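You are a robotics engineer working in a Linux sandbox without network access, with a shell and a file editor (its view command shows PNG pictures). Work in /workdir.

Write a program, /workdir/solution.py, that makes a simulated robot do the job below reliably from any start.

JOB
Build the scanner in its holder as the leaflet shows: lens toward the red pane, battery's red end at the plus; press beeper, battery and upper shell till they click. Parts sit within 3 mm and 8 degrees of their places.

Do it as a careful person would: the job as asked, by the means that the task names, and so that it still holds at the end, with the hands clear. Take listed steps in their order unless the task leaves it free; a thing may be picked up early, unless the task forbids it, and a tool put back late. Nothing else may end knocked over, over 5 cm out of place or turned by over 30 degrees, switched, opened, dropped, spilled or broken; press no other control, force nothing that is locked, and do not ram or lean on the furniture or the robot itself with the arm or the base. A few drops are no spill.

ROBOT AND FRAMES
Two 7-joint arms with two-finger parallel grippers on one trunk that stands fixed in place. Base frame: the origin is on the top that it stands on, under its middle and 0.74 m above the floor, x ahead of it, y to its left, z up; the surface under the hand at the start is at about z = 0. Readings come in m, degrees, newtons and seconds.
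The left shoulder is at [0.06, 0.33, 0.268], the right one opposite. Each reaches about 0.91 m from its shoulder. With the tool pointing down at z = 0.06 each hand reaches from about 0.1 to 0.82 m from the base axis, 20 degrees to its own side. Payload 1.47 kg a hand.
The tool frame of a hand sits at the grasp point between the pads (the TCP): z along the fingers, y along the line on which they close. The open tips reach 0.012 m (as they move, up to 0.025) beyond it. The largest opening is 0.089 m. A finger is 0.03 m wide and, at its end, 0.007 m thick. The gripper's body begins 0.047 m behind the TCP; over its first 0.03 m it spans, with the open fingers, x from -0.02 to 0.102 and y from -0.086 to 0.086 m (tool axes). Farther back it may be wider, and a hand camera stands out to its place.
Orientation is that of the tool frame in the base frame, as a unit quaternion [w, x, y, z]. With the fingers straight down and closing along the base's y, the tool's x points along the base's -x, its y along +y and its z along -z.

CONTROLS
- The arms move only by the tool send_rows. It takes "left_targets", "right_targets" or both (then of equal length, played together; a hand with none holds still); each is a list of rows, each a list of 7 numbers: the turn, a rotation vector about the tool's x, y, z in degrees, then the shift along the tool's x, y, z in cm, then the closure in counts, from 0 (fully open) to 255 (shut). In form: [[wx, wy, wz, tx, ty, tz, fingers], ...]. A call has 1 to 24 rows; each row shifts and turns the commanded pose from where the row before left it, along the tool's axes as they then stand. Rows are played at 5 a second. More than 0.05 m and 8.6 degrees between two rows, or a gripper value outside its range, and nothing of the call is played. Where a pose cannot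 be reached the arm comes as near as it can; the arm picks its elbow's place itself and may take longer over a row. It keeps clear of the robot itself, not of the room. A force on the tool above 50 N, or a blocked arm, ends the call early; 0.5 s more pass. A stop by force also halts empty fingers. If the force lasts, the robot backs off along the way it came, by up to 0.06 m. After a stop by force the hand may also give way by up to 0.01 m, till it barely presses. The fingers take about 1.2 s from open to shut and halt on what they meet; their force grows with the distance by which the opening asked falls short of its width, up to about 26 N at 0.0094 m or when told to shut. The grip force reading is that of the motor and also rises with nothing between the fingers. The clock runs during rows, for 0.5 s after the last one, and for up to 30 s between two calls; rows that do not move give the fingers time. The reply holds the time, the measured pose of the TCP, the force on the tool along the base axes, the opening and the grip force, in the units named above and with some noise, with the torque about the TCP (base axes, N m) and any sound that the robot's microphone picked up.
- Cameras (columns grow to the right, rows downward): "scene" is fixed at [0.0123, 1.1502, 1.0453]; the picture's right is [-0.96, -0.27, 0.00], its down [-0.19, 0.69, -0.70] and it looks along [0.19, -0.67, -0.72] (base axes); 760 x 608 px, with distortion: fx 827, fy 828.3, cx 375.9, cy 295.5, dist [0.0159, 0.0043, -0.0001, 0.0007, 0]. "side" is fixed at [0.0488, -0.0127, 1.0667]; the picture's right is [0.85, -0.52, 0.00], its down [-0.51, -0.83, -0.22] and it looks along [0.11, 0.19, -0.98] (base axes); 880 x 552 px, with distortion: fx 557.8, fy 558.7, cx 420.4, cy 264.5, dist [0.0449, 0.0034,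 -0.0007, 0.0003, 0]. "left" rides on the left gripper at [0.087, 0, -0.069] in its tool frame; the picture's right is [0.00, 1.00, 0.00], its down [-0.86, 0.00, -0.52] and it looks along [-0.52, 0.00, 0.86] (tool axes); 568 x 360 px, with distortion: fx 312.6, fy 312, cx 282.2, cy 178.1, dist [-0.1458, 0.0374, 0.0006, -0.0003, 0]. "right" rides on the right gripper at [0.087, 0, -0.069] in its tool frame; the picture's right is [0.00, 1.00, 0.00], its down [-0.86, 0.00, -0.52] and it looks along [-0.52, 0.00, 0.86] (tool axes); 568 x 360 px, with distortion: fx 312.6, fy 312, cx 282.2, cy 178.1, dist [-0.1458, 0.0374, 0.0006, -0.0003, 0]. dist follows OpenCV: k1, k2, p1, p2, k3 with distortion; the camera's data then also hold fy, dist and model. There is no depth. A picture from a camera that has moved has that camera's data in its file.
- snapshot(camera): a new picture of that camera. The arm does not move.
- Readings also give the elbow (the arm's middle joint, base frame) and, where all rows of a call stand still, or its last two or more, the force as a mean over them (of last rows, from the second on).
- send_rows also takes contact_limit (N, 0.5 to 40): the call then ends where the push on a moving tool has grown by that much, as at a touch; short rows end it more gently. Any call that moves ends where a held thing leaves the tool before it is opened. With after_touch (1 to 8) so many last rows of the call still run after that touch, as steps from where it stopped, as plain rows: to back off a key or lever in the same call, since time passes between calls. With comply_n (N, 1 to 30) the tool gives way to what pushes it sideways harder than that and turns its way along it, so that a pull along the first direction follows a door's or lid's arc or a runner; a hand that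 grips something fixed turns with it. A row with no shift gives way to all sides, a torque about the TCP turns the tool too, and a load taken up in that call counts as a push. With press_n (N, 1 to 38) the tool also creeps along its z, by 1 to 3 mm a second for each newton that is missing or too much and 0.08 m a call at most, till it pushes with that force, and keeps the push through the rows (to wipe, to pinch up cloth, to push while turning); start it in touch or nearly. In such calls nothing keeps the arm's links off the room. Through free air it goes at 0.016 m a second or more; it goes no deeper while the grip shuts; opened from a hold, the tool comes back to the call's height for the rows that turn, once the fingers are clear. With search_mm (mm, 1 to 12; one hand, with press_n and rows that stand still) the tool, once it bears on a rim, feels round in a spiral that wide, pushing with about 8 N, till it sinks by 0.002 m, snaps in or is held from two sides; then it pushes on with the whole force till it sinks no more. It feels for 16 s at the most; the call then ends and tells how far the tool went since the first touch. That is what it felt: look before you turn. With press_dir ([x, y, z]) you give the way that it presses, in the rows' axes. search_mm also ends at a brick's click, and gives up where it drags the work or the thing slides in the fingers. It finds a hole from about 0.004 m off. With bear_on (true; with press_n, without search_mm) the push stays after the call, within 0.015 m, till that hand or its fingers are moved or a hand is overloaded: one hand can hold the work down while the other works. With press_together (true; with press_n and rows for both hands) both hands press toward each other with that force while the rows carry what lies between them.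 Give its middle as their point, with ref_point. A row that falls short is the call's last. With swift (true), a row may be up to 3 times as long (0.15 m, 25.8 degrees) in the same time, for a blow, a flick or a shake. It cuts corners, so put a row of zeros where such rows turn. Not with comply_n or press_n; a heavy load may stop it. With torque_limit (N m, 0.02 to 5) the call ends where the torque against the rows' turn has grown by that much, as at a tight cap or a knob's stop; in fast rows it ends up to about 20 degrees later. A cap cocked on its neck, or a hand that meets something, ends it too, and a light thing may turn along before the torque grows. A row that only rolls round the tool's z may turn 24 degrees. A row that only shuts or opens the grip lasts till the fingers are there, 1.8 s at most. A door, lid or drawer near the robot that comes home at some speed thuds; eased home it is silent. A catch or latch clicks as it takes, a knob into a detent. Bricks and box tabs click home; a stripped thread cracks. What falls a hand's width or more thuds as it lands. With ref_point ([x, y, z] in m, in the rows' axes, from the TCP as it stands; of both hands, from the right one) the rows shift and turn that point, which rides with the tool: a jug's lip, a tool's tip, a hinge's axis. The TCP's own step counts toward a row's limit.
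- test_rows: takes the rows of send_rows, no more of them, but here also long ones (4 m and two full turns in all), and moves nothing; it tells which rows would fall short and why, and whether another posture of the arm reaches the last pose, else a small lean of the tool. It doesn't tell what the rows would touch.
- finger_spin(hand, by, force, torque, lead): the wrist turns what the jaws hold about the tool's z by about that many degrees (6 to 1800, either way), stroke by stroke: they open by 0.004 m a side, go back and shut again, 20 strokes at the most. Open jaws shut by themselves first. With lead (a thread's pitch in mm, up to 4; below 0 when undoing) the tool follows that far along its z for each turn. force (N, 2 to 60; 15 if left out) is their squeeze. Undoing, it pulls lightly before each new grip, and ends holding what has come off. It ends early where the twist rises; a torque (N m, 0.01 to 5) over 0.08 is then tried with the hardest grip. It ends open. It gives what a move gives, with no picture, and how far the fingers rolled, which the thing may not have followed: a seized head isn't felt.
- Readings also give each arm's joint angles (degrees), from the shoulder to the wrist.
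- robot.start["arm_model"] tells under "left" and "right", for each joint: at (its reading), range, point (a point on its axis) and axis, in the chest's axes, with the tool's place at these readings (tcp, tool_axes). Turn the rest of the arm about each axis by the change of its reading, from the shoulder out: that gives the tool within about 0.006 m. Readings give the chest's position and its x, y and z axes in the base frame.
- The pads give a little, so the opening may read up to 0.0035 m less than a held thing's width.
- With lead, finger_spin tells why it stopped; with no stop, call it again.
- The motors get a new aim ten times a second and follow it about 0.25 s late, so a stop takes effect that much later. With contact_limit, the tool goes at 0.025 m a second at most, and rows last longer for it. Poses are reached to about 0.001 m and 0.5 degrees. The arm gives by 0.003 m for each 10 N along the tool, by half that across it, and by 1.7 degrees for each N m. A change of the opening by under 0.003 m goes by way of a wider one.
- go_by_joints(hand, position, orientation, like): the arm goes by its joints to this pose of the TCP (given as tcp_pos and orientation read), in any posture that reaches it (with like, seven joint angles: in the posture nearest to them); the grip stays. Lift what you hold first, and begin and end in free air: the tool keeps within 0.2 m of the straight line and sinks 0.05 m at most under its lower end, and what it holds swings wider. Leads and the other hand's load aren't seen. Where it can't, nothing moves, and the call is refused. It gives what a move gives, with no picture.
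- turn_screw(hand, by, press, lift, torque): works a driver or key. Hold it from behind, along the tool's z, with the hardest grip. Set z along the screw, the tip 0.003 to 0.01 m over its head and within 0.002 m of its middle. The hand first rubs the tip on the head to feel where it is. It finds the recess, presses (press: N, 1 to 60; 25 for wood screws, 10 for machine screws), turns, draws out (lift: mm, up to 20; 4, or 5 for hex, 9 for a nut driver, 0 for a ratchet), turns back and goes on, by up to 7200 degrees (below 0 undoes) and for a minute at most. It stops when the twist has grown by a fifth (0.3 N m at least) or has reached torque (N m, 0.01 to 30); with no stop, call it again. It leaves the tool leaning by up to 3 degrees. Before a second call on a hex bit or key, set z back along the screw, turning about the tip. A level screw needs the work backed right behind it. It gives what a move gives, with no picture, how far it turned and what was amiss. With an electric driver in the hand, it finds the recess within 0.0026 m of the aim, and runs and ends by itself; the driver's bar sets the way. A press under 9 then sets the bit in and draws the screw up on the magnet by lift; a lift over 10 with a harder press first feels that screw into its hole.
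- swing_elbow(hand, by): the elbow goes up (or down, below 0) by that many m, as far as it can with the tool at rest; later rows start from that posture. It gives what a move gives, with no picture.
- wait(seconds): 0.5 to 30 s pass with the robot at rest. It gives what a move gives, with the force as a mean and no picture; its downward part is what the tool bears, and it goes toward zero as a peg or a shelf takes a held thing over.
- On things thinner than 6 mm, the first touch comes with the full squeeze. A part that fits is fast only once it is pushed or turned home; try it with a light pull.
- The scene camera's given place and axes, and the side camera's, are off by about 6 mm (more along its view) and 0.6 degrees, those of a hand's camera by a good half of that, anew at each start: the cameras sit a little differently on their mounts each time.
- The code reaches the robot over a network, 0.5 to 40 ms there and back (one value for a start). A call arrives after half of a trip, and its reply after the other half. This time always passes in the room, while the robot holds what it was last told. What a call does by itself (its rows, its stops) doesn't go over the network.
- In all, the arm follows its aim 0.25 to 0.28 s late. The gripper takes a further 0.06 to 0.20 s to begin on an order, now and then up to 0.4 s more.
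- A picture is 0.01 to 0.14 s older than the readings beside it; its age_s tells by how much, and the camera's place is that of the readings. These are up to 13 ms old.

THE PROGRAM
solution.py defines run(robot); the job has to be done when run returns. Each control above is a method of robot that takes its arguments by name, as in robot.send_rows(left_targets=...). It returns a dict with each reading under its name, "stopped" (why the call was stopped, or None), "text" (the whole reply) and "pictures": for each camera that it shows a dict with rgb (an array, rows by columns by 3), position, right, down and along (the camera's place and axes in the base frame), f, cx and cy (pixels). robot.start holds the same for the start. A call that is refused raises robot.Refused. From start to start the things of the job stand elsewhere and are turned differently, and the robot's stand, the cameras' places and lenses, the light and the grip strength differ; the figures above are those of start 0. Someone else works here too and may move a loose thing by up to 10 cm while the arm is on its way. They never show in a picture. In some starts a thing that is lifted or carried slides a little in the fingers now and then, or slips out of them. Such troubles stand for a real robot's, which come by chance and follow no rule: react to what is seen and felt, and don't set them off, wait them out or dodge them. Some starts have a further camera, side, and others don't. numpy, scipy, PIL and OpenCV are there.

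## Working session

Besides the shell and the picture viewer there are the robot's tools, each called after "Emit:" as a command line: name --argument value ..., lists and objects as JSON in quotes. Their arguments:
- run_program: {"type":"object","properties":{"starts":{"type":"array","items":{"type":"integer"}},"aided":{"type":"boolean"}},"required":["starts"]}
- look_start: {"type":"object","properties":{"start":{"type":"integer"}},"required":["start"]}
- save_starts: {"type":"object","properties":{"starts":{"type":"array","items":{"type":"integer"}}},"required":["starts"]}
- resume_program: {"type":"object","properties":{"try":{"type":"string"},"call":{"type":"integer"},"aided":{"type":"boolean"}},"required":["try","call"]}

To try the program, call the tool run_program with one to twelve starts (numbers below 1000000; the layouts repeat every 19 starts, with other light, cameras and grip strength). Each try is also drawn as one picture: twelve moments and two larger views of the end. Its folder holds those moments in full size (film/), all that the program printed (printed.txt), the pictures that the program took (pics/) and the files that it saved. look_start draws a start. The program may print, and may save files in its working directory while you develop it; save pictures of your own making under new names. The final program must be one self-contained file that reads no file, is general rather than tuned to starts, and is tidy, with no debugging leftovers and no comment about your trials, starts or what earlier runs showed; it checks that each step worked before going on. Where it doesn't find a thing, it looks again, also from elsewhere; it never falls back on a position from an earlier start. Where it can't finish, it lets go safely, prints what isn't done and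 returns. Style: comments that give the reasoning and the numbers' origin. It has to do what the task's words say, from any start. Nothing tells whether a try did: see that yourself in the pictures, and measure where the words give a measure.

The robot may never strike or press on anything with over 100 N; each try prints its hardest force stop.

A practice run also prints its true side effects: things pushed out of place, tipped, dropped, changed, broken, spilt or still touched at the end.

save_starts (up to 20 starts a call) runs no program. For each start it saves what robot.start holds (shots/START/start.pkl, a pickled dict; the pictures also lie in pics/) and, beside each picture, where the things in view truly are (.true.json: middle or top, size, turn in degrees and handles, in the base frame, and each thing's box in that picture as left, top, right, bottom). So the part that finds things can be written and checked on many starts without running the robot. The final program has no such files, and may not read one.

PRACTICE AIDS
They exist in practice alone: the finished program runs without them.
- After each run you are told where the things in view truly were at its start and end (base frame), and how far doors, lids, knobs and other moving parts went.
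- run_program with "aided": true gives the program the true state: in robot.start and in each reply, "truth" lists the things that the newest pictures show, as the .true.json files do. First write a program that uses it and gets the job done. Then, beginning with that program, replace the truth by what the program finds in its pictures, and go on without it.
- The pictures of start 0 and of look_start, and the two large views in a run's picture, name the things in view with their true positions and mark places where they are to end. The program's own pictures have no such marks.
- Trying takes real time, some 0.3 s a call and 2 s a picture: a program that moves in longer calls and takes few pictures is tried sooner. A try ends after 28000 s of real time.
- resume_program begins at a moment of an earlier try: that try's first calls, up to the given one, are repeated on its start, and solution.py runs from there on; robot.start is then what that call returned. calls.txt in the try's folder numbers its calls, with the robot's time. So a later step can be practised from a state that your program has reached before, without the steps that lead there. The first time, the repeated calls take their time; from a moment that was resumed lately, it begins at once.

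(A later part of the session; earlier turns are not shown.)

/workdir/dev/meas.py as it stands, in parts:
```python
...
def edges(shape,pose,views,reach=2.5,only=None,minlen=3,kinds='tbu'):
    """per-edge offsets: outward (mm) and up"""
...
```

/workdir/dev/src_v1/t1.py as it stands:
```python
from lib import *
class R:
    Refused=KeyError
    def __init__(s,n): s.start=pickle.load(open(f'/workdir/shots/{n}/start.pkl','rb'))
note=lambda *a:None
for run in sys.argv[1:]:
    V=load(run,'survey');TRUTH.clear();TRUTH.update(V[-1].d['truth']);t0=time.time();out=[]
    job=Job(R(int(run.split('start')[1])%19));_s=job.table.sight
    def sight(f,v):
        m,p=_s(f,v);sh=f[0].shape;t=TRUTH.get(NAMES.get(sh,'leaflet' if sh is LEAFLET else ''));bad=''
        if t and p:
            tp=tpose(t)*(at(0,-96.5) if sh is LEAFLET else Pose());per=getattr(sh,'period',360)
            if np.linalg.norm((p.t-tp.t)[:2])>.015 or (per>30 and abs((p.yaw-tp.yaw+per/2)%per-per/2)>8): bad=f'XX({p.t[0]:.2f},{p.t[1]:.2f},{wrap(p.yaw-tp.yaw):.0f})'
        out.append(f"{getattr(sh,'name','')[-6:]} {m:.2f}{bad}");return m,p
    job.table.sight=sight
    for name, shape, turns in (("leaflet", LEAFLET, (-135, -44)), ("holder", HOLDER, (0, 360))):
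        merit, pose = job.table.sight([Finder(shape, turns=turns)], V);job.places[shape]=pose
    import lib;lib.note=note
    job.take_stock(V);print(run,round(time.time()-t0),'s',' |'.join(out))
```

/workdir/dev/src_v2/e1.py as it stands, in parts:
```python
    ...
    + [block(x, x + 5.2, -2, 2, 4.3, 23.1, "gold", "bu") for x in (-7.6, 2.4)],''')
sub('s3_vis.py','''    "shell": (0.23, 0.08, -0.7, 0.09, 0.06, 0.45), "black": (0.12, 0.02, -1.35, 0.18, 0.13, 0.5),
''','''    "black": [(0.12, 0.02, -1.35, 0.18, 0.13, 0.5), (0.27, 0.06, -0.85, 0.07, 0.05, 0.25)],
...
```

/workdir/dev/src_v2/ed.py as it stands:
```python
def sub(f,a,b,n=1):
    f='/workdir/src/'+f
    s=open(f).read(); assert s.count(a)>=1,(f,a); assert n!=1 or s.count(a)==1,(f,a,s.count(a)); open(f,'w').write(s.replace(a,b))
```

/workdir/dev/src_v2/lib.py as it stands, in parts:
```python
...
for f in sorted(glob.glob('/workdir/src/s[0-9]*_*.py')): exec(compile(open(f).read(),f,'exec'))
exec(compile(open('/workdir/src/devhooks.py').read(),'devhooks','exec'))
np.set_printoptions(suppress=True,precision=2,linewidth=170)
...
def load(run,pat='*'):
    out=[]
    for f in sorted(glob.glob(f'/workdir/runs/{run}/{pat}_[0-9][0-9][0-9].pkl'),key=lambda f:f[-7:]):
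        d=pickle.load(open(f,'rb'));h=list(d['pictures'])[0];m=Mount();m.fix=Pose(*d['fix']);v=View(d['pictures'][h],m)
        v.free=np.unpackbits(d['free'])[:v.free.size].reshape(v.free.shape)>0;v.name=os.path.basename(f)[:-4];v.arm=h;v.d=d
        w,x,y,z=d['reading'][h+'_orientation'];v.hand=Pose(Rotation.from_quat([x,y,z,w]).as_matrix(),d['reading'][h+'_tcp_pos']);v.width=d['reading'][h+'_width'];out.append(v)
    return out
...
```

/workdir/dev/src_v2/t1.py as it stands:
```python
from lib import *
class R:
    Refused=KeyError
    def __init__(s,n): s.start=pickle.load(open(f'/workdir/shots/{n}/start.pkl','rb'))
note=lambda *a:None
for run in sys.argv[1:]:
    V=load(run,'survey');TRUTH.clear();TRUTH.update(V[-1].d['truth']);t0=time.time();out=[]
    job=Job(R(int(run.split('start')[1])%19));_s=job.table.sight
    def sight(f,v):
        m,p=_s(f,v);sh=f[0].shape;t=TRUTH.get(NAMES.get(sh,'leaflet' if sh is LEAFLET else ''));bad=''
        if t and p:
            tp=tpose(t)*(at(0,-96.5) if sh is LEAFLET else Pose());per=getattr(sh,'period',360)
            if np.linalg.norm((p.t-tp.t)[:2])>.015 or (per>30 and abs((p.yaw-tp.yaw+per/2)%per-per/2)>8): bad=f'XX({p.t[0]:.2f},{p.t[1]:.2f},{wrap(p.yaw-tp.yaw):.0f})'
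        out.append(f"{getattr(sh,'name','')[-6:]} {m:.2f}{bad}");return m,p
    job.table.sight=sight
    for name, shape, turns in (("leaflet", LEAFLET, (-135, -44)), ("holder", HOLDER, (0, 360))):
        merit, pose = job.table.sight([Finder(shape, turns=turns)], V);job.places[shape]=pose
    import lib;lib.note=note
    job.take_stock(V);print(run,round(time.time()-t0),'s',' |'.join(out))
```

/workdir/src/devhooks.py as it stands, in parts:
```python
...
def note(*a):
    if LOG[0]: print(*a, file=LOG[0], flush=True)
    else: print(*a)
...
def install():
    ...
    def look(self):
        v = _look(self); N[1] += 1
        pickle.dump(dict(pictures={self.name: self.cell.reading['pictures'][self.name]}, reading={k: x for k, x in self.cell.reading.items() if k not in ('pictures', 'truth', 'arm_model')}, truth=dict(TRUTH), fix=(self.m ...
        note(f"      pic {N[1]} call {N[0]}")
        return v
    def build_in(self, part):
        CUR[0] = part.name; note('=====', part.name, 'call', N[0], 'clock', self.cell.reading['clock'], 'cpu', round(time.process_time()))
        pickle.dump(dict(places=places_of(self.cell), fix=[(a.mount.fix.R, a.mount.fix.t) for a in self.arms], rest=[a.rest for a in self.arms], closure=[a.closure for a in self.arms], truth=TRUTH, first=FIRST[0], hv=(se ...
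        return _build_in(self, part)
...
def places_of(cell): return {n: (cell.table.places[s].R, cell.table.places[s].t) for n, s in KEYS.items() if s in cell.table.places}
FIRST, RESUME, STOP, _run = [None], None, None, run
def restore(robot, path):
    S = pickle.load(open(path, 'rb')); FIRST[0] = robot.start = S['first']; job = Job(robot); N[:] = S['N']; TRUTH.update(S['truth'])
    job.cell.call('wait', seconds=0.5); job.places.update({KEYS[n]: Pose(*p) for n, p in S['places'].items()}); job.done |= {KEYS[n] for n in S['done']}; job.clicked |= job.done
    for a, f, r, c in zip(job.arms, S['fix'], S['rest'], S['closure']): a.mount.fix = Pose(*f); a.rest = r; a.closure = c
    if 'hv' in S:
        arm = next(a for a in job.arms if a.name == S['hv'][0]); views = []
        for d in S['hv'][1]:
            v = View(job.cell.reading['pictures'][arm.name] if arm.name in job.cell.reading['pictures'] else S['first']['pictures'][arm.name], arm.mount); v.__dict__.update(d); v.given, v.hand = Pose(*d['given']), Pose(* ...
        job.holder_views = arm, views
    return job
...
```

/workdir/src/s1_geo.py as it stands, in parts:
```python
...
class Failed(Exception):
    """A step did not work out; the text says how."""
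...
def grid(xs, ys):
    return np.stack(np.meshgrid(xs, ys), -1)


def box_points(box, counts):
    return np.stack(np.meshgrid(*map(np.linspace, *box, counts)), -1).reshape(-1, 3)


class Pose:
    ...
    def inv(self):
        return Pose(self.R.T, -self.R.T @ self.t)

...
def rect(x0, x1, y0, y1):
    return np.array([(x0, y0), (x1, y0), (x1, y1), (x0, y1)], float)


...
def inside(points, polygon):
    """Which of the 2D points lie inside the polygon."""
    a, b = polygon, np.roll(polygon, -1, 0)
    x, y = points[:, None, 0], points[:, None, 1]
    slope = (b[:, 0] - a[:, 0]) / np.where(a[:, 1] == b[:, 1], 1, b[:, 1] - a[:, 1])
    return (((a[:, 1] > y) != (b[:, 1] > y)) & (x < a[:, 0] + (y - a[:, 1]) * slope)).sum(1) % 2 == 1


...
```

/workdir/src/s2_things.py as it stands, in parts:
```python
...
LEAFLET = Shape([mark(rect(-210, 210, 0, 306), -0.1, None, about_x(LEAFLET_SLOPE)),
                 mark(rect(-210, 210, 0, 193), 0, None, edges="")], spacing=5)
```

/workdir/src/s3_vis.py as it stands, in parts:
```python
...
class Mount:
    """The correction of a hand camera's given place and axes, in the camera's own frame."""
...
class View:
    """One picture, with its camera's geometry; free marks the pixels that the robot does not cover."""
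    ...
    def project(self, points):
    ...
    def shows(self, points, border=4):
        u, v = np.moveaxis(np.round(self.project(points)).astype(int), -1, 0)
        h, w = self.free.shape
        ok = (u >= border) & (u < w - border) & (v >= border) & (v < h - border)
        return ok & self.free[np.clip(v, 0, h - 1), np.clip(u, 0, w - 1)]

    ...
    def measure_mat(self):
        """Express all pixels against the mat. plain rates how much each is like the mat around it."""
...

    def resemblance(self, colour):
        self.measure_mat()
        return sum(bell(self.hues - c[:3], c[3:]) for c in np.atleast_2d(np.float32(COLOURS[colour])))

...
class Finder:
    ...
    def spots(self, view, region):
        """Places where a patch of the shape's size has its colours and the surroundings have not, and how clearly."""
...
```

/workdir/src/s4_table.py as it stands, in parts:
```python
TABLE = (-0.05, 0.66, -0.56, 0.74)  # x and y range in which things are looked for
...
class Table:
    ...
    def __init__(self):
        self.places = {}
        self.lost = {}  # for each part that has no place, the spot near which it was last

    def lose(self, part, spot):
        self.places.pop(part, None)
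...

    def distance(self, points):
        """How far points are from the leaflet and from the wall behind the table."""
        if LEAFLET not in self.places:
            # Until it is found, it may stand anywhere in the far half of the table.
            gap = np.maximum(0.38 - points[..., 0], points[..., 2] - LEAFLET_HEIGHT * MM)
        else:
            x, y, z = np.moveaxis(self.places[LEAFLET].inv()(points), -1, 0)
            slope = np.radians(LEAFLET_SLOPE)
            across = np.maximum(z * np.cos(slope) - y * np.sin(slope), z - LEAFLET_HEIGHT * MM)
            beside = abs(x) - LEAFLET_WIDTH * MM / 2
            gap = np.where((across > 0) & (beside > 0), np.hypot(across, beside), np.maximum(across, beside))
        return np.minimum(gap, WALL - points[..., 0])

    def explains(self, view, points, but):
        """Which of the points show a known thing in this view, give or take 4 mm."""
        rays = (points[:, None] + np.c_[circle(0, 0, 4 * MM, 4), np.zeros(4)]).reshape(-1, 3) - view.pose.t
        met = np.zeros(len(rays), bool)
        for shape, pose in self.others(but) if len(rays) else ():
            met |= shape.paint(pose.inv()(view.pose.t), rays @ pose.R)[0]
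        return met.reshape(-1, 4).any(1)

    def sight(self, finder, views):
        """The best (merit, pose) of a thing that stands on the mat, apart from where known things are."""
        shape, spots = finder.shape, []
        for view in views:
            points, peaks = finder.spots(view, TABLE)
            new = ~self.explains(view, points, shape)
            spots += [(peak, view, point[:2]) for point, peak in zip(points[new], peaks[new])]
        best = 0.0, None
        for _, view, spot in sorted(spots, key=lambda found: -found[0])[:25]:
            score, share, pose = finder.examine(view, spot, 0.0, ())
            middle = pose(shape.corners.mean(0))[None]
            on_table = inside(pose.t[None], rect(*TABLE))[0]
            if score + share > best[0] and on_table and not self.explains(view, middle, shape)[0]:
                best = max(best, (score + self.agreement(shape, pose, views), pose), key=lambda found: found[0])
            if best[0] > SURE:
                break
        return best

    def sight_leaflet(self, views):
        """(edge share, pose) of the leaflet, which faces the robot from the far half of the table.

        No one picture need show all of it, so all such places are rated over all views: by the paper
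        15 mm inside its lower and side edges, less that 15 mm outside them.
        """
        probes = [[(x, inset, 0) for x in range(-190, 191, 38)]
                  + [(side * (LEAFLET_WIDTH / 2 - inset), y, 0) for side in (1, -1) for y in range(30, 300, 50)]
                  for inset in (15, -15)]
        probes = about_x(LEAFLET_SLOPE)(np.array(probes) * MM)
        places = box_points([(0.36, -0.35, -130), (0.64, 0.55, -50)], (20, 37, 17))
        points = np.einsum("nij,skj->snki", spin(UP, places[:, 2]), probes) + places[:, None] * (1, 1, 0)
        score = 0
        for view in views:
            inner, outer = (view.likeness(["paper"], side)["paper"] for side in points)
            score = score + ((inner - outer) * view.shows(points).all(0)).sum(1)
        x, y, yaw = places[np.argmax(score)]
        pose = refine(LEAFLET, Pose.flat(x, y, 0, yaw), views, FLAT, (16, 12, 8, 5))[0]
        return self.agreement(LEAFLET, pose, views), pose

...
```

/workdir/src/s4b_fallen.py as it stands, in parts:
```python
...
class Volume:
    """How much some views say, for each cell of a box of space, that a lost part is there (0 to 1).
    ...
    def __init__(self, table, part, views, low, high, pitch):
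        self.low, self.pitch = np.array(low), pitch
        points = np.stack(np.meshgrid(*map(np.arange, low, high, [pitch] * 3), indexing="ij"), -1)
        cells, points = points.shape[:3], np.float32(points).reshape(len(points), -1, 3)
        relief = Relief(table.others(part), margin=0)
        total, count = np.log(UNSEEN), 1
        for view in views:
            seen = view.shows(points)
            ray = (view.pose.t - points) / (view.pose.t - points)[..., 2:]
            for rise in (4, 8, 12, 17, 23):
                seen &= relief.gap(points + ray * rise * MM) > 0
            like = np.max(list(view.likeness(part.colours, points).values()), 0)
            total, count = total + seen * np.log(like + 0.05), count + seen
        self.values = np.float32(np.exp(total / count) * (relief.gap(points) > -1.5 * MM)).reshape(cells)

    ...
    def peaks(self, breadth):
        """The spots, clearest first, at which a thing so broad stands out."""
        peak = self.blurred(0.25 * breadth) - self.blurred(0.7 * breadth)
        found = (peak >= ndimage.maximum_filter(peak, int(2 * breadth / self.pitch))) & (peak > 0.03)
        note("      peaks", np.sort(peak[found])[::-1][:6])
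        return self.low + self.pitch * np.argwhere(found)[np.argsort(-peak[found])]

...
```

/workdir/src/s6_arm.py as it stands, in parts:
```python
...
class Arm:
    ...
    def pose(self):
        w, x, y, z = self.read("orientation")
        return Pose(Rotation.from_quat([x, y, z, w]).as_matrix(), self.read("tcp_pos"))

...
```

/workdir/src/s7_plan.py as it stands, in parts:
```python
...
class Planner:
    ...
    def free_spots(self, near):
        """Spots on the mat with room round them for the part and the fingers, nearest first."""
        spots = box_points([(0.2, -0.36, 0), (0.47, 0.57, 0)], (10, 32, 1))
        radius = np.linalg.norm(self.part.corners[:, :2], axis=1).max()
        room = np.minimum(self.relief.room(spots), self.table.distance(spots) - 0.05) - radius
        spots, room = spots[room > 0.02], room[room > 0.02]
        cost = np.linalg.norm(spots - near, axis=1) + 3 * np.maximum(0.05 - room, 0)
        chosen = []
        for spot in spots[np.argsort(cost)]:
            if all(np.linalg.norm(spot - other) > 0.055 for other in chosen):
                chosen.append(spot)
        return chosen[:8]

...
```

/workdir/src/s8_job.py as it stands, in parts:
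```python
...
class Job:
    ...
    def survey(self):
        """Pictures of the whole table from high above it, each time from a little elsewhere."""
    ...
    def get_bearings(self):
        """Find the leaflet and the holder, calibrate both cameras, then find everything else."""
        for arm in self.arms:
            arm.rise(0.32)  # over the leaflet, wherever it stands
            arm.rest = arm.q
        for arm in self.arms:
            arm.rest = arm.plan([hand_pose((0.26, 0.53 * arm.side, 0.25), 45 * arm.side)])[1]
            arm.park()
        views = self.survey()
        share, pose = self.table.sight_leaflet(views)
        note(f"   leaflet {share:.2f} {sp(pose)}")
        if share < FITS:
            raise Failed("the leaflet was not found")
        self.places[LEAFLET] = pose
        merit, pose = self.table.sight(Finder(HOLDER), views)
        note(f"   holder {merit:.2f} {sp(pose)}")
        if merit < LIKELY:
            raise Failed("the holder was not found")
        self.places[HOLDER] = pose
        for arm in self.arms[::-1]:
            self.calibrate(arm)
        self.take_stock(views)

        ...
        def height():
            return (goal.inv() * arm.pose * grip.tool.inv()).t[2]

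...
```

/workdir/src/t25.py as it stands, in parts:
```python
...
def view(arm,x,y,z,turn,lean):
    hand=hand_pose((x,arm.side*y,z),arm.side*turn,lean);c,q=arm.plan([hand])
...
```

View /tmp/a.png

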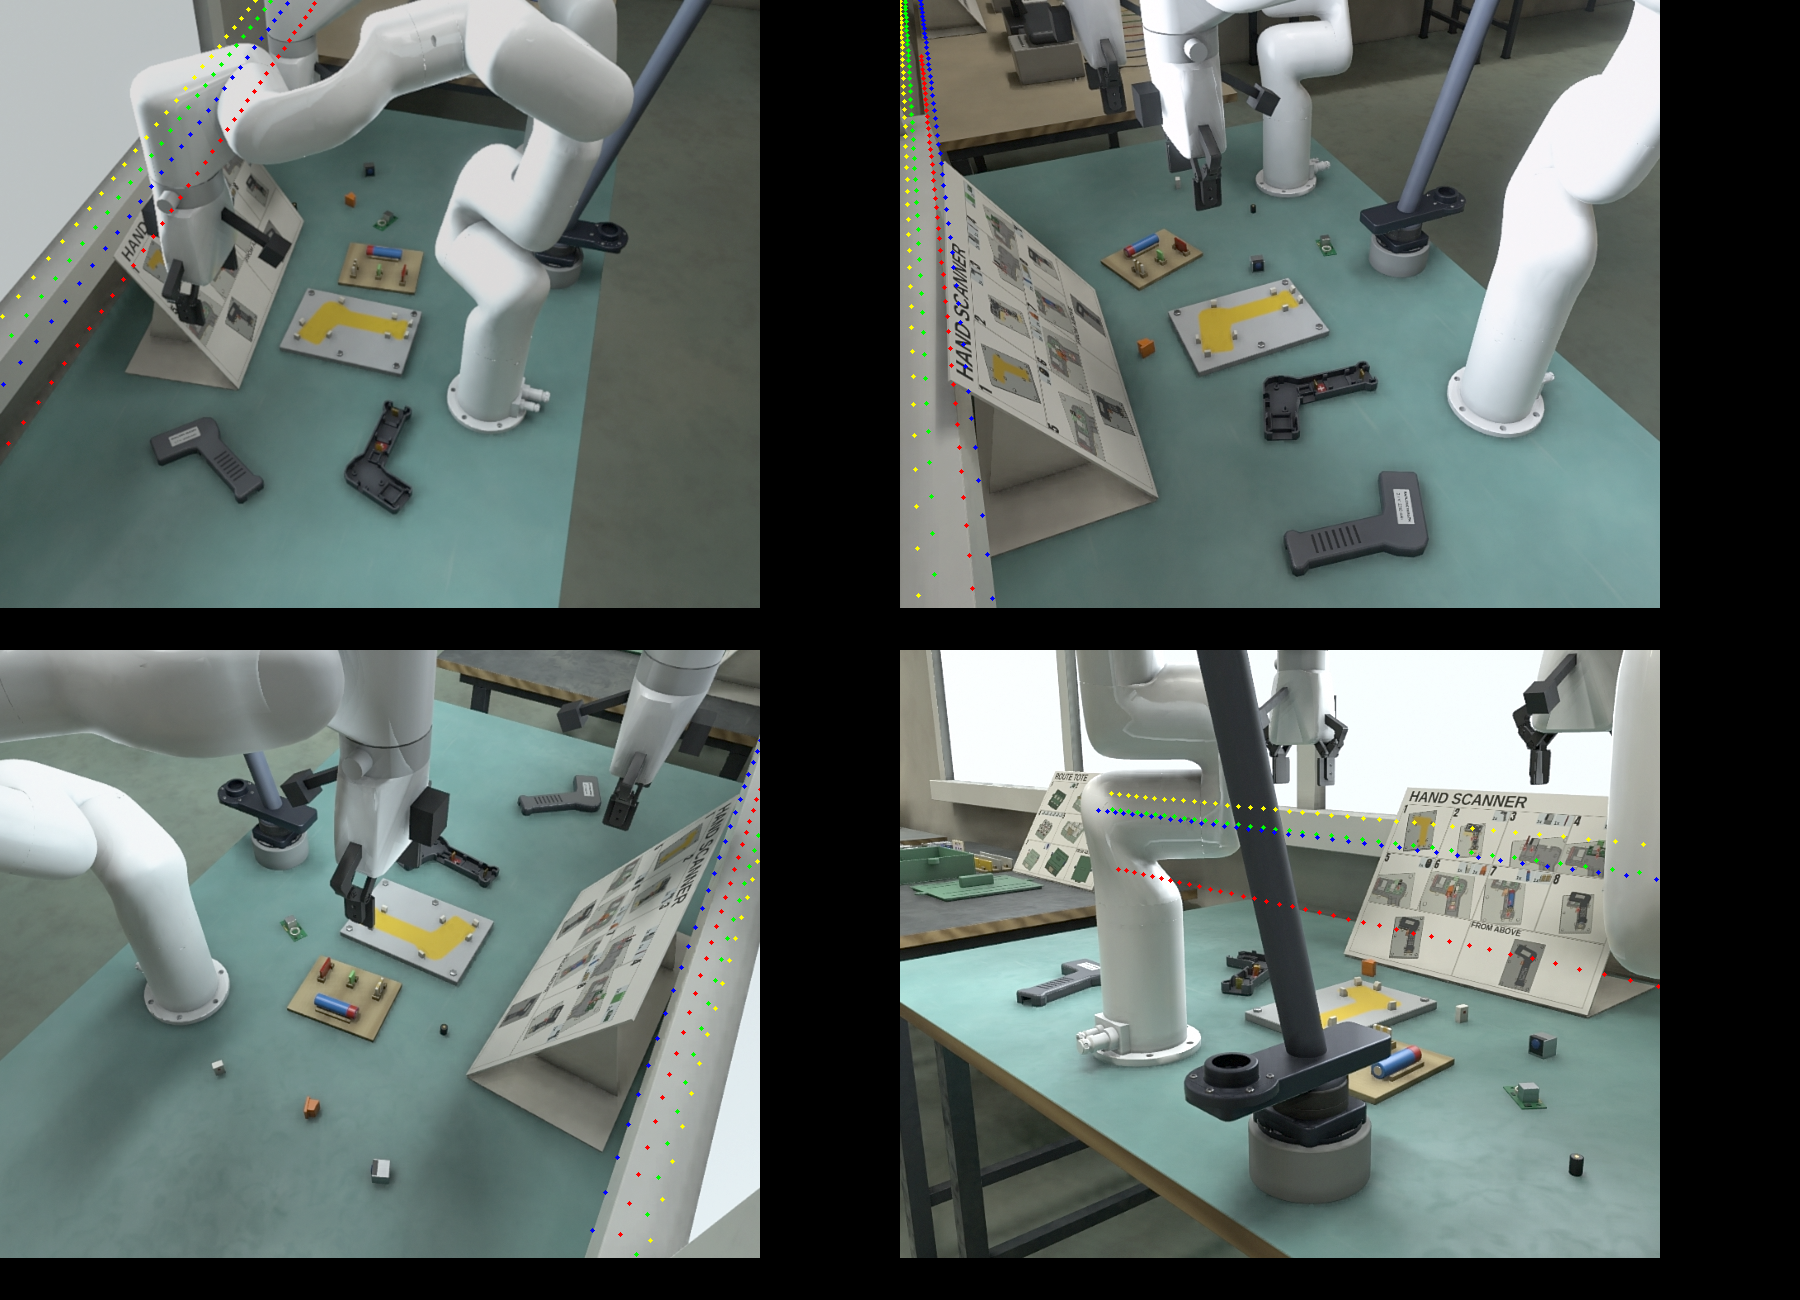

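```bash
cd /workdir/src; cat > t29.py <<'E'
from lib import *
ims=[]
for s in range(19):
    S=pickle.load(open(f'/workdir/shots/{s}/start.pkl','rb'))
    xy=grid(np.arange(-0.9,1.0,0.005),np.arange(-0.3,0.9,0.005))[...,::-1][::-1,::-1];P=np.dstack([xy,np.zeros(xy.shape[:2])])
    acc=np.zeros(P.shape,np.float32);best=np.zeros(P.shape[:2])-1
    for n in ('left','right','scene','side'):
        if n not in S['pictures']: continue
        v=View(S['pictures'][n],Mount());ok=v.shows(P)&(v.pose.inv()(P)[...,2]>.1)&(np.linalg.norm(v.pose.inv()(P)[...,:2],axis=-1)/v.pose.inv()(P)[...,2]<1.3)
        c=cv2.remap(v.image,np.float32(v.project(P)),None,cv2.INTER_LINEAR);teal=np.log(c[...,1]+6)-np.log(c[...,0]+6)+1
        t=ok&(teal>best);acc[t]=c[t];best[t]=teal[t]
    im=np.uint8(255*(acc[...,::-1]/255)**.7).copy()
    for x in (0.73,0.63,0,-0.1): cv2.line(im,(0,int((0.9-x)/.005)),(379,int((0.9-x)/.005)),(0,0,255),1)
    for y in (0.7,-0.7): cv2.line(im,(int((1-y)/.005),0),(int((1-y)/.005),239),(0,0,255),1)
    cv2.putText(im,str(s),(5,20),0,.7,(0,255,255),2);ims.append(im)
ims.append(ims[0]*0)
cv2.imwrite('/tmp/a.png',np.vstack([np.hstack(ims[i:i+5]) for i in range(0,20,5)]))
E
python3 t29.py
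```

```text
(no output)
```

View /tmp/a.png

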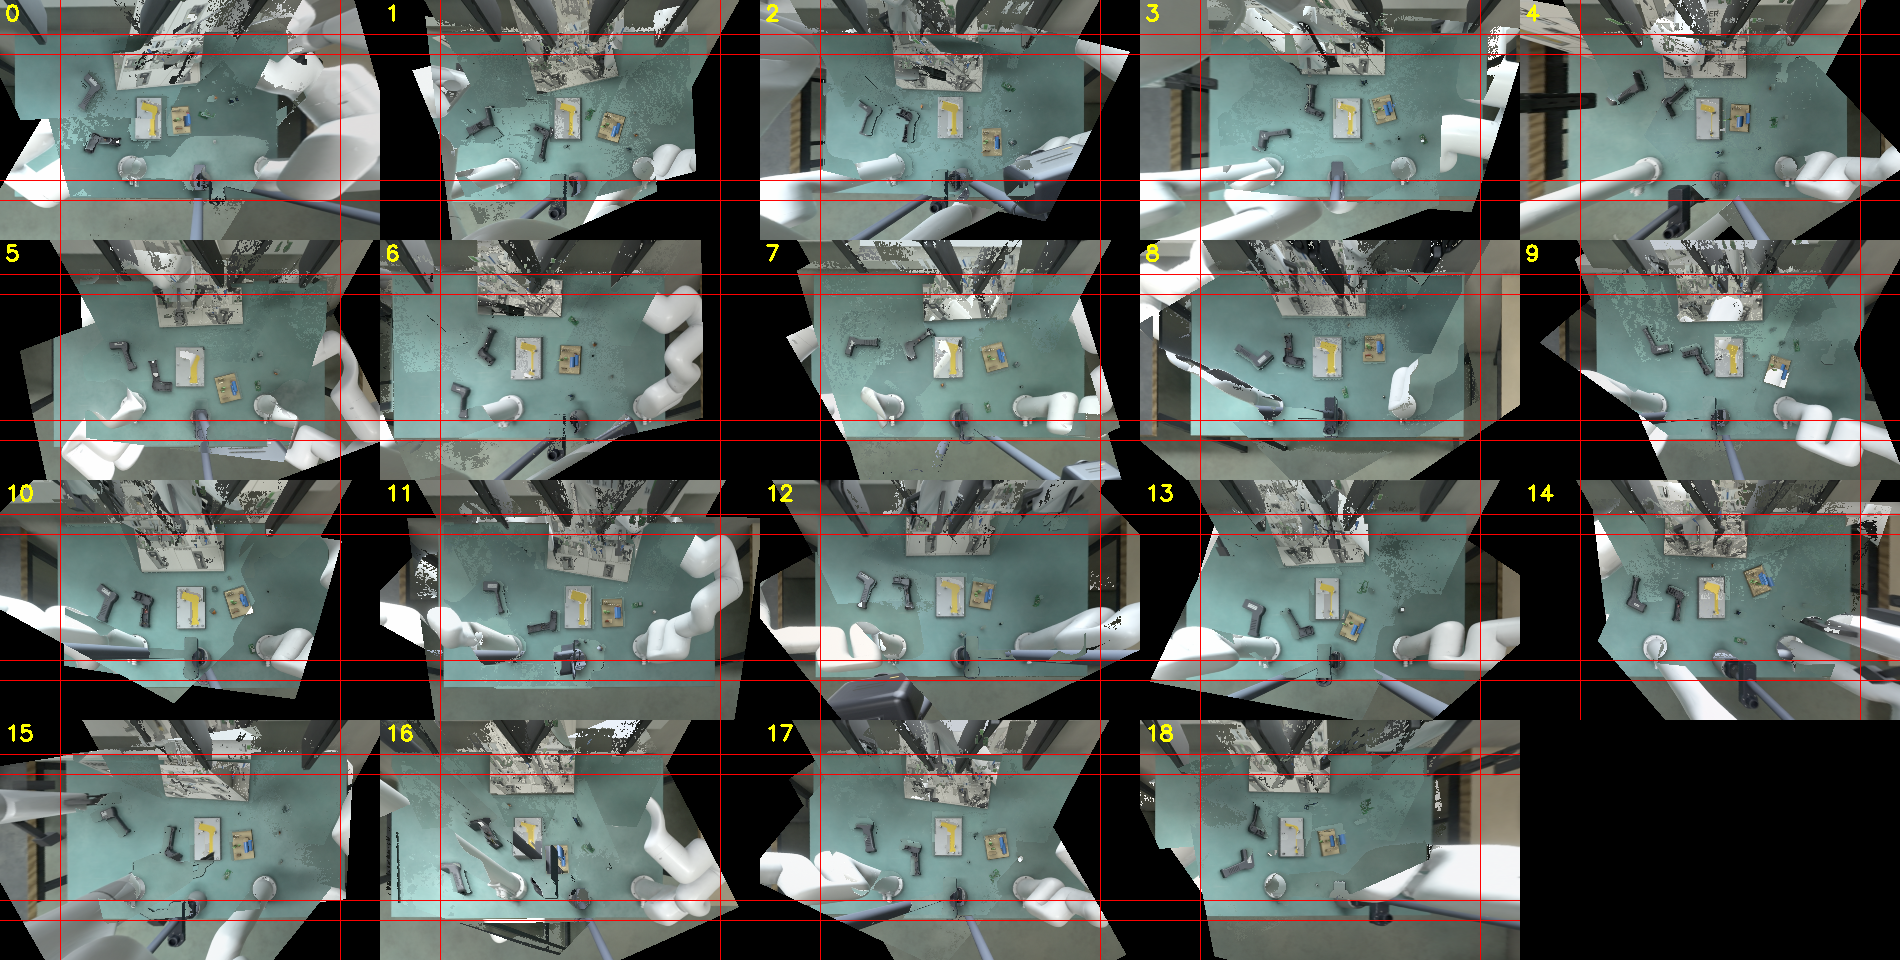

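```bash
cd /workdir; grep -v "stops so far" runs/035_start41/log.txt | sed -n '/===== circuit board/,/===== beeper/p' | grep -v "^      pic\|stock\|track\|^      fit\|flat " | cut -c1-190 | head -90
```

```text
===== circuit board call 265 clock 448.6 cpu 115
   direct right 1.6 1.9 spare 0.016
   confirm 0.85 0.00 <err [ 0.99 -0.45 -0.5 ] yaw -0.2 tilt 0>
   confirm 0.80 0.00 <err [ 0.89 -0.4  -0.5 ] yaw -0.2 tilt 0>
   both <err [ 0.94 -0.42 -0.5 ] yaw -0.2 tilt 0>
   shut 14.0 of 13.7 [ 1.57  0.43 -0.27] False
   baseline 0.66 [-0.84  0.11 -0.53] yaw 0.4 tilt 0.1
      call 279 go_by_joints stopped (right hand): the held thing left the tool; the commanded pose is now the measured one ['heard: thud']
Trying again: the circuit board slipped out of the fingers.
      peaks [0.3  0.3  0.22 0.21 0.16 0.16]
      REFUSED [-45.7 -39.4   0.8 146.8   0.2  72.8   0.1] [-92.   -85.77  52.67 170.61  60.94 100.05  45.  ] it found no way there; nothing moved
   search circuit board at [ 282.5 -364.     7. ] views 4 1.03 [ 287.11 -343.54   15.25] yaw -86.7 tilt 150.8 <err [0.24 1.32 0.83] yaw -177.7 tilt 150>
      REFUSED [-18.4 -21.6   5.5 154.9   9.9  57.5  25.5] [-83.72 -85.57  53.56 169.92  61.81 100.14  45.  ] it found no way there; nothing moved
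   search circuit board at [ 289.5 -329.     7. ] views 4 0.97 [ 287.2  -343.53   15.49] yaw -85.5 tilt 151.2 <err [0.38 1.38 1.04] yaw -176.5 tilt 150>
      REFUSED [ 85.4 -64.5  25.9 150.   29.2  87.   56.7] [ 40.62 -91.78  52.89 171.82  62.6  104.56  50.  ] it found no way there; nothing moved
   search circuit board at [ -43.  -143.5   35. ] views 4 0.19 [ -51.75 -110.85   80.3 ] yaw -104.4 tilt 170.6 <err [-339.55  239.29   64.92] yaw 164.6 tilt 150>
      peaks [0.31 0.31 0.3  0.3  0.3  0.3 ]
   search circuit board at [-43.  276.5  52.5] views 2 0.26 [-16.28 278.03  47.71] yaw 2.8 tilt 42.3 <err [-297.6   626.37   47.  ] yaw -88.2 tilt 150>
   search circuit board at [ -43.  -276.5   52.5] views 2 0.19 [  -9.23 -259.81   46.44] yaw -41.3 tilt 41.8 <err [-291.97   85.44   45.77] yaw -132.3 tilt 150>
      REFUSED [ 95.8 -42.7  13.8 168.   19.6  64.1  33.9] [ 48.52 -85.89  51.66 171.07  59.17 100.71  40.  ] it found no way there; nothing moved
   search circuit board at [ -43.  -161.    52.5] views 4 0.21 [ -55.03 -135.79   81.24] yaw -115.9 tilt 166.8 <err [-343.92  213.67   65.96] yaw 153.1 tilt 150>
      REFUSED [ 12.4 -74.1  16.2 158.2  32.7  89.9  19.6] [ 51.3  -87.68  49.97 172.52  57.67 101.77  40.  ] it found no way there; nothing moved
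   search circuit board at [-43.  171.5  52.5] views 4 0.17 [-55.78 151.34  81.83] yaw 75.6 tilt 167.9 <err [-344.54  500.58   66.52] yaw -15.4 tilt 150>
   relay right 0.1 w 25.2 [ 287.11 -365.73   31.66] yaw 87.3 tilt 155.0 -> 0.3 [ 380.  -360.    25.6] yaw -60.0 tilt 90.0
   confirm 0.77 0.00 <err [-0.16 -0.6   0.83] yaw -178.1 tilt 150>
   confirm 0.74 0.00 <err [ 0.25 -0.67  0.83] yaw -178.9 tilt 150>
   both <err [ 0.11 -0.6   0.83] yaw -178.5 tilt 150>
   shut 24.9 of 25.2 [-1.13  0.14  0.34] False
   baseline 0.63 [-0.22 -0.71 -0.16] yaw -0.2 tilt 0.2
   put [-0.35  0.36  1.12] true [0.25 0.25 0.94] tilt 90
   moved
   relay right 0.0 w 25.2 [ 384.61 -368.52   50.83] yaw 0.0 tilt 180.0 -> 0.4 [ 380. -360.    0.] yaw -120.0 tilt 0.0
   confirm 0.18 0.00 <err [-3.2   9.11 18.6 ] yaw -170.5 tilt 150>
   moved
      peaks [0.23 0.22 0.19 0.19 0.18 0.16]
   search circuit board at [ 398. -385.    7.] views 4 1.04 [ 384.94 -369.17   15.26] yaw -57.7 tilt 151.1 <err [0.06 1.31 0.82] yaw -177.7 tilt 150>
   search circuit board at [ 524. -105.    7.] views 3 0.27 [ 519.15 -115.3    14.35] yaw 74.2 tilt 53.5 <err [138.98 258.93  12.4 ] yaw -45.8 tilt 150>
      call 434 go_by_joints stopped (right hand): the force on the tool passed its limit at 50 N (the readings are from after the stop); t []
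      look 1 of 2
      peaks [0.32 0.3  0.3  0.27 0.27 0.25]
   search circuit board at [ -29. -553.   56.] views 4 0.17 [ -59.02 -560.08   66.07] yaw 149.9 tilt 146.6 <err [-441.67 -184.39   51.97] yaw 29.9 tilt 150>
      REFUSED [  6.8 -59.8  27.5 159.4  32.7  75.9  57.8] [ 57.83 -79.63  55.94 171.88  65.91  79.   115.  ] it found no way there; nothing moved
   search circuit board at [-43.   87.5  52.5] views 2 0.75 [-42.72  66.48  65.1 ] yaw -99.7 tilt 55.9 <err [-436.76  440.49   62.86] yaw 140.3 tilt 150>
      look 0 of 2
   search circuit board at [-43.  581.   52.5] views 4 0.16 [-76.52 612.36  58.96] yaw -57.8 tilt 122.0 <err [-464.97  993.42   47.45] yaw -177.8 tilt 150>
   relay right 0.1 w 25.2 [ 390.94 -380.03   38.47] yaw -60.0 tilt 179.4 -> 0.4 [ 380.  -360.    25.6] yaw -120.0 tilt 90.0
   confirm 0.74 0.00 <err [-0.07  0.69  0.82] yaw -178.1 tilt 150>
   confirm 0.92 0.00 <err [0.26 0.66 0.82] yaw -178.1 tilt 150>
   both <err [0.2  0.68 0.82] yaw -178.2 tilt 150>
   shut 24.8 of 25.2 [-0.32 -1.51 -0.47] False
   baseline 0.89 [ 0.31 -0.75  0.57] yaw 0.2 tilt 0.1
   put [-0.75 -0.4   1.3 ] true [ 0.65 -0.15  1.33] tilt 96
   moved
   relay right 0.0 w 25.2 [ 374.84 -368.01   50.83] yaw 0.0 tilt 180.0 -> 0.4 [ 380. -360.    0.] yaw -120.0 tilt 0.0
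   confirm 0.18 0.00 <err [-0.56  2.05 18.6 ] yaw -3.4 tilt 150>
   moved
      peaks [0.29 0.22 0.19 0.19 0.16 0.15]
   search circuit board at [ 380.5 -357.     7. ] views 4 1.01 [ 376.18 -363.47   15.17] yaw -125.0 tilt 150.7 <err [0.92 1.04 0.76] yaw 177.0 tilt 150>
   search circuit board at [ 524.  -101.5    7. ] views 3 0.24 [ 521.83 -113.76   29.17] yaw -157.4 tilt 104.2 <err [157.07 254.17  20.09] yaw 144.6 tilt 150>
   search circuit board at [ 499.5 -122.5   56. ] views 4 0.13 [ 524.38 -155.17   33.11] yaw -7.0 tilt 105.3 <err [159.53 211.93  23.87] yaw -65.0 tilt 150>
      peaks [0.3  0.29 0.29 0.29 0.28 0.28]
      REFUSED [ 41.5 -27.   -2.7 129.1  -1.7  77.6  54.3] [ 49.43 -86.4   51.12 171.53  58.69 100.99  40.  ] it found no way there; nothing moved
   search circuit board at [ -43.  -164.5   52.5] views 4 0.20 [ -55.71 -148.04   80.84] yaw -48.4 tilt 166.4 <err [-430.56  219.22   65.57] yaw -106.4 tilt 150>
      REFUSED [ 12.9 -53.6  20.9 160.8  26.5  70.1  52.9] [ 69.92 -67.74  42.98 174.62  53.85  68.18 105.  ] it found no way there; nothing moved
   search circuit board at [-43.  105.   52.5] views 4 0.36 [-91.46 105.86  19.72] yaw 69.5 tilt 94.9 <err [-472.93  473.87   11.99] yaw 11.5 tilt 150>
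      REFUSED [ 70.3 -66.4  22.3 168.3  18.8  62.2  32.7] [ 49.48 -86.61  51.07 171.62  58.67 101.15  40.  ] it found no way there; nothing moved
   search circuit board at [-43.  164.5  52.5] views 4 0.18 [-55.67 142.06  80.11] yaw 103.9 tilt 167.1 <err [-430.55  509.83   64.82] yaw 45.9 tilt 150>
      REFUSED [ -0.7 -68.1  29.7 158.7  36.2  87.4  44.9] [ 44.65 -97.01  58.29 171.4   71.73 101.71  90.  ] it found no way there; nothing moved
   search circuit board at [ -43.  -105.    52.5] views 4 0.35 [-91.36 -89.63  24.32] yaw -128.3 tilt 90.8 <err [-472.86  278.1    17.2 ] yaw 173.7 tilt 150>
   relay right 0.1 w 25.2 [ 370.08 -374.32   38.52] yaw -121.2 tilt 179.0 -> 0.4 [ 380.  -360.    25.6] yaw -120.0 tilt 90.0
   confirm 0.80 0.00 <err [-0.07  0.34  0.76] yaw 176.5 tilt 150>
   confirm 0.73 0.00 <err [ 0.33 -0.21  0.76] yaw 176.8 tilt 150>
   both <err [-0.15  0.2   0.76] yaw 176.6 tilt 150>
   shut 24.8 of 25.2 [-1.06 -0.07 -1.12] False
   baseline 0.61 [-0.29 -0.32 -0.53] yaw -0.1 tilt 0.1
   put [2.   0.21 0.09] true [ 0.58 -0.16  0.9 ] tilt 95
   moved
   relay right 0.0 w 25.2 [ 377.62 -367.32   50.83] yaw 0.0 tilt 180.0 -> 0.4 [ 380. -360.    0.] yaw -120.0 tilt 0.0
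   confirm 0.41 0.00 <err [ 6.65 12.33 16.6 ] yaw -0.6 tilt 180>
   moved
      peaks [0.3  0.29 0.22 0.19 0.18 0.17]
   search circuit board at [ 363. -392.    7.] views 4 0.93 [ 371.04 -378.87   17.  ] yaw 116.6 tilt 180.0 <err [ 0.04  1.13 -0.5 ] yaw 55.6 tilt 180>
   search circuit board at [ 377.  -367.5    7. ] views 4 0.90 [ 371.38 -378.97   17.  ] yaw -95.7 tilt 180.0 <err [ 0.38  1.03 -0.5 ] yaw -156.7 tilt 180>
   search circuit board at [ 524. -105.    7.] views 3 0.23 [ 531.54 -124.23   15.19] yaw 88.9 tilt 129.2 <err [153.95 255.88   0.82] yaw 27.9 tilt 180>
      peaks [0.31 0.31 0.3  0.3  0.3  0.3 ]
   search circuit board at [ -43.  -276.5   52.5] views 2 0.22 [ -28.36 -267.78   59.78] yaw 164.5 tilt 48.9 <err [-393.64  109.35   56.37] yaw 103.5 tilt 180>
   search circuit board at [-43.  276.5  52.5] views 2 0.29 [-11.72 273.82  58.24] yaw 142.8 tilt 81.7 <err [-382.45  645.41   50.47] yaw 81.8 tilt 180>
      REFUSED [  2.1 -62.5  25.7 158.8  29.6  86.9  20.5] [ 49.43 -86.4   51.12 171.53  58.69 100.99  40.  ] it found no way there; nothing moved
   search circuit board at [ -43.  -164.5   52.5] views 4 0.21 [ -55.47 -139.83   81.66] yaw -112.1 tilt 167.0 <err [-428.34  240.55   64.37] yaw -173.1 tilt 180>
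      REFUSED [ 12.1 -66.2  28.6 165.1  39.8  77.3  27.1] [ 51.3  -87.68  49.97 172.52  57.67 101.77  40.  ] it found no way there; nothing moved
```

```bash
cd /workdir/src; grep -n "TABLE\|WALL" s*.py; cat t1.py; cat t14.py
```

```text
s2_things.py:71:LOWER_WALLS = [
s2_things.py:90:    + [Prism(wall, FLOOR, RIM, "shell", "t") for wall in LOWER_WALLS]
s4_table.py:3:TABLE = (-0.05, 0.66, -0.56, 0.74)  # x and y range in which things are looked for
s4_table.py:4:WALL = 0.72  # x of the wall behind the table
s4_table.py:86:        return np.minimum(gap, WALL - points[..., 0])
s4_table.py:100:            points, peaks = finder.spots(view, TABLE)
s4_table.py:107:            on_table = inside(pose.t[None], rect(*TABLE))[0]
s4b_fallen.py:62:    return Volume(table, part, views, (*TABLE[::2], -pitch), (*TABLE[1::2], 0.065), pitch).peaks(max(breadth, 0.012))
from lib import *
import lib
class R:
    Refused=KeyError
    def __init__(s,n): s.start=pickle.load(open(f'/workdir/shots/{n}/start.pkl','rb'))
lib.note=lambda *a:None
only='L' in sys.argv
for run in [a for a in sys.argv[1:] if a!='L']:
    V=(load(run,'survey') or load(run,'start'));fix={v.arm:v.mount.fix for v in V};k=8 if int(run[:3])>33 else 6;tr=V[k-1].d['truth'];V=V[:k];[setattr(v,"free",ndimage.minimum_filter(v.free,21)) for v in V];TRUTH.clear();TRUTH.update(tr);t0=time.time();out=[]
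    job=Job(R(int(run.split('start')[1])%19));_s=job.table.sight
    def rep(sh,m,p):
        t=TRUTH.get(NAMES.get(sh,'leaflet' if sh is LEAFLET else ''));bad=''
        if t and p:
            tp=tpose(t)*(at(0,-96.5) if sh is LEAFLET else Pose());per=getattr(sh,'period',360)
            if np.linalg.norm((p.t-tp.t)[:2])>.015 or (per>30 and abs((p.yaw-tp.yaw+per/2)%per-per/2)>8): bad=f'XX({p.t[0]:.2f},{p.t[1]:.2f},{wrap(p.yaw-tp.yaw):.0f})'
            if sh is LEAFLET: bad+=f' {(p.t-tp.t)[:2]*1000} {wrap(p.yaw-tp.yaw):.1f}'
        out.append(f"{getattr(sh,'name','')[-6:]} {m:.2f}{bad}");return m,p
    job.table.sight=lambda f,v:rep(f.shape,*_s(f,v))
    job.places[LEAFLET]=rep(LEAFLET,*job.table.sight_leaflet(V))[1]
    if not only:
        job.places[HOLDER]=job.table.sight(Finder(HOLDER),V)[1]
        for v in V: v.mount.fix=fix[v.arm]
        job.take_stock(V)
    print(run,round(time.time()-t0,1),'s',' |'.join(out),flush=True)
exec(open('lib.py').read())
# t14.py run:part:pics,... : locate on saved pictures
ims=[]
for arg in sys.argv[1:]:
    run,name,nums=arg.split(':');part=next(p for p in PARTS if name in p.name);nums=[int(a) for a in nums.split(',')]
    views=[v for v in load(run) if int(v.name[-3:]) in nums];d=views[-1].d;TRUTH.update(d['truth'])
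    T=Table();T.places.update({KEYS[n]:Pose(*p) for n,p in d['places'].items() if KEYS[n] is not part})
    for v in views: v.expect(T.others())
    t0=time.time();m,pose=locate(T,part,views,np.array(TRUTH[NAMES[part]]['centre'])+.003,np.random.default_rng(0));print(arg,f'{m:.2f}',sp(pose),versus(part,pose),f'{time.time()-t0:.0f}s')
    ims+=[draw([(part,pose)],v,3,crop=(66,66)) for v in views]
mont(ims,'/tmp/a.png',8)
```

```bash
cd /workdir/src; cat > /tmp/e.py <<'E'
from ed import sub
sub('s4_table.py','''TABLE = (-0.05, 0.66, -0.56, 0.74)  # x and y range in which things are looked for
WALL = 0.72  # x of the wall behind the table
''','''# Measured in the pictures: the mat's depth, how far the window sill juts out over its far edge, and
# the aisle between it and the benches on either side, which bear things up to that height.
MAT_DEPTH, SILL, AISLE, NEIGHBOURS = 0.815, 0.06, 0.2, 0.2
''')
sub('s4_table.py','''        self.lost = {}  # for each part that has no place, the spot near which it was last
''','''        self.lost = {}  # for each part that has no place, the spot near which it was last
        self.mat = np.array([(-0.14, -0.6), (MAT_DEPTH - 0.14, 0.6)])  # two corners; a guess till it is seen
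''')
sub('s4_table.py','''    def distance(self, points):
        """How far points are from the leaflet and from the wall behind the table."""
''','''    def inset(self, points):
        """How far points lie inside the mat's edges."""
        return np.minimum(points[..., :2] - self.mat[0], self.mat[1] - points[..., :2]).min(-1)

    def distance(self, points):
        """How far points are from the leaflet, the window sill and the things on other benches."""
''')
sub('s4_table.py','''        return np.minimum(gap, WALL - points[..., 0])
''','''        benches = np.maximum(self.inset(points * (0, 1, 0) + (0.3, 0, 0)) + AISLE, points[..., 2] - NEIGHBOURS)
        return np.min([gap, benches, self.mat[1, 0] - SILL - points[..., 0]], 0)
''')
sub('s4_table.py','finder.spots(view, TABLE)','finder.spots(view, self.mat.T.ravel())')
sub('s4_table.py','''            new = ~self.explains(view, points, shape)
''','''            new = ~self.explains(view, points, shape) & (self.inset(points) > 0.03)
''')
sub('s4_table.py','''            on_table = inside(pose.t[None], rect(*TABLE))[0]
            if score + share > best[0] and on_table and not''','''            if score + share > best[0] and self.inset(pose.t) > 0.03 and not''')
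sub('s4_table.py','''    def sight_leaflet(self, views):''','''    def sight_mat(self, views):
        """Note how far the mat reaches. Its edges run along the base's axes; the far one is mostly hidden."""
        axes = np.arange(-0.25, 0.4, 0.005), np.arange(-1, 1, 0.005)
        points = np.dstack([grid(*axes), np.zeros((len(axes[1]), len(axes[0])))])
        teal = np.any([view.is_mat(points) for view in views], 0)
        xs, ys = (axis[teal.mean(k) > 0.25] for k, axis in enumerate(axes))
        if min(len(xs), len(ys)) < 60:
            raise Failed("the mat was not found")
        self.mat = np.array([(xs[0], ys[0]), (xs[0] + MAT_DEPTH, ys[-1])])

    def sight_leaflet(self, views):''')
sub('s3_vis.py','''    def resemblance(self, colour):''','''    def is_mat(self, points):
        """Which of a grid of points show the mat's hue."""
        self.measure_mat()
        hues = cv2.remap(self.hues, np.float32(self.project(points)), None, cv2.INTER_LINEAR)
        return self.shows(points) & (hues[..., 0] < 0.1) & (abs(hues[..., 1]) < 0.1)

    def resemblance(self, colour):''')
sub('s4b_fallen.py','''    return Volume(table, part, views, (*TABLE[::2], -pitch), (*TABLE[1::2], 0.065), pitch).peaks(max(breadth, 0.012))''',
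'''    volume = Volume(table, part, views, (*table.mat[0], -pitch), (*table.mat[1] - (SILL, 0), 0.065), pitch)
    return volume.peaks(max(breadth, 0.012))''')
sub('s4b_fallen.py','''            seen = view.shows(points)
            ray = (view.pose.t - points) / (view.pose.t - points)[..., 2:]
''','''            ray = (view.pose.t - points) / (view.pose.t - points)[..., 2:]
            seen = view.shows(points) & (table.inset(points - ray * points[..., 2:]) > 0.02)
''')
sub('s7_plan.py','''        spots = box_points([(0.2, -0.36, 0), (0.47, 0.57, 0)], (10, 32, 1))
''','''        spots = box_points([(0.2, -0.45, 0), (0.47, 0.57, 0)], (10, 35, 1))
''')
sub('s7_plan.py','''        room = np.minimum(self.relief.room(spots), self.table.distance(spots) - 0.05) - radius
''','''        room = np.minimum(self.table.distance(spots), self.table.inset(spots)) - 0.05
        room = np.minimum(room, self.relief.room(spots)) - radius
''')
sub('s8_job.py','''        views = self.survey()
        share, pose = self.table.sight_leaflet(views)''','''        views = self.survey()
        self.table.sight_mat(views)
        note(f"   mat {self.table.mat.ravel() * 1000}")
        share, pose = self.table.sight_leaflet(views)''')
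sub('t1.py',"    job.places[LEAFLET]=rep","    job.table.sight_mat(V);out.append(str(np.round(job.table.mat.ravel()*1000)))\n    job.places[LEAFLET]=rep")
sub('devhooks.py',"first=FIRST[0],","first=FIRST[0], mat=self.table.mat,")
sub('devhooks.py',"job.clicked |= job.done","job.clicked |= job.done; job.table.mat = S.get('mat', job.table.mat)")
sub('devhooks.py',"places=places_of(self.cell), load=","places=places_of(self.cell), mat=self.cell.table.mat, load=")
E
python3 - < /tmp/e.py && python3 t1.py L $(cd ../runs; ls -d 034* 035* 033* 019*)
```

```text
019_start19 1.5 s [ -90. -435.  725.  935.] | 0.82 [ 0.64 -2.63] -0.0
019_start20 1.6 s [ -80. -625.  735.  730.] | 0.84 [4.91 0.26] -0.0
019_start21 1.5 s [ -85. -630.  730.  730.] | 0.82 [-2.49  0.19] 0.6
019_start22 1.6 s [ -90. -725.  725.  630.] | 0.93 [-0.19  1.1 ] 0.3
019_start23 1.5 s [ -90. -630.  725.  720.] | 0.91 [ 0.52 -3.36] -0.4
019_start24 1.6 s [-145. -630.  670.  725.] | 0.64 [-3.27  3.95] 0.3
019_start25 1.6 s [ -90. -430.  725.  935.] | 0.83 [-2.76  1.21] 0.4
019_start26 1.4 s [ -80. -630.  735.  730.] | 0.94 [ 3.01 -0.76] -0.0
019_start27 1.5 s [ -85. -630.  730.  730.] | 0.94 [-1.27 -2.23] 0.0
019_start28 1.6 s [ -90. -730.  725.  630.] | 0.90 [-0.37  0.07] -0.1
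019_start29 1.6 s [-135. -630.  680.  735.] | 0.87 [ 0.94 -0.11] 0.2
019_start30 1.6 s [-140. -670.  675.  685.] | 0.94 [-0.7  2.3] 0.1
033_start38 1.4 s [ -90. -430.  725.  925.] | 0.78 [-4.45 -1.14] 0.0
033_start39 1.4 s [ -90. -635.  725.  720.] | 0.77 [-0.09 -1.37] 0.1
034_start38 2.1 s [ -90. -430.  725.  925.] | 0.89 [-4.3  -0.44] -0.1
034_start40 2.0 s [ -80. -630.  735.  725.] | 0.80 [ 1.65 -1.54] 0.7
034_start41 2.0 s [ -85. -720.  730.  625.] | 0.94 [-0.33  1.86] 0.4
034_start42 1.9 s [ -90. -630.  725.  725.] | 0.91 [-1.39 -2.7 ] 0.0
034_start43 2.0 s [-145. -630.  670.  885.] | 0.89 [-3.82  0.63] -0.6
034_start44 1.9 s [ -80. -425.  735.  940.] | 0.90 [1.02 7.22] -0.5
035_start41 1.9 s [ -85. -720.  730.  625.] | 0.94 [-0.27  1.65] 0.4
035_start42 1.7 s [ -90. -635.  725.  725.] | 0.90 [-1.33 -2.01] 0.1
035_start45 1.8 s [ -85. -630.  730.  720.] | 0.97 [-0.47 -3.28] 0.2
035_start46 1.8 s [ -85. -630.  730.  730.] | 0.96 [-1.78  1.23] 0.4
035_start47 2.0 s [ -95. -725.  720.  630.] | 0.94 [-3.53  1.75] -0.4
035_start48 2.1 s [-145. -625.  670.  725.] | 0.89 [-1.04 -1.19] 0.1
035_start49 2.1 s [-140. -675.  675.  675.] | 0.91 [-2.31 -1.17] 0.2
035_start50 1.8 s [ -90. -625.  725.  725.] | 0.91 [-3.66  0.66] -0.3
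```

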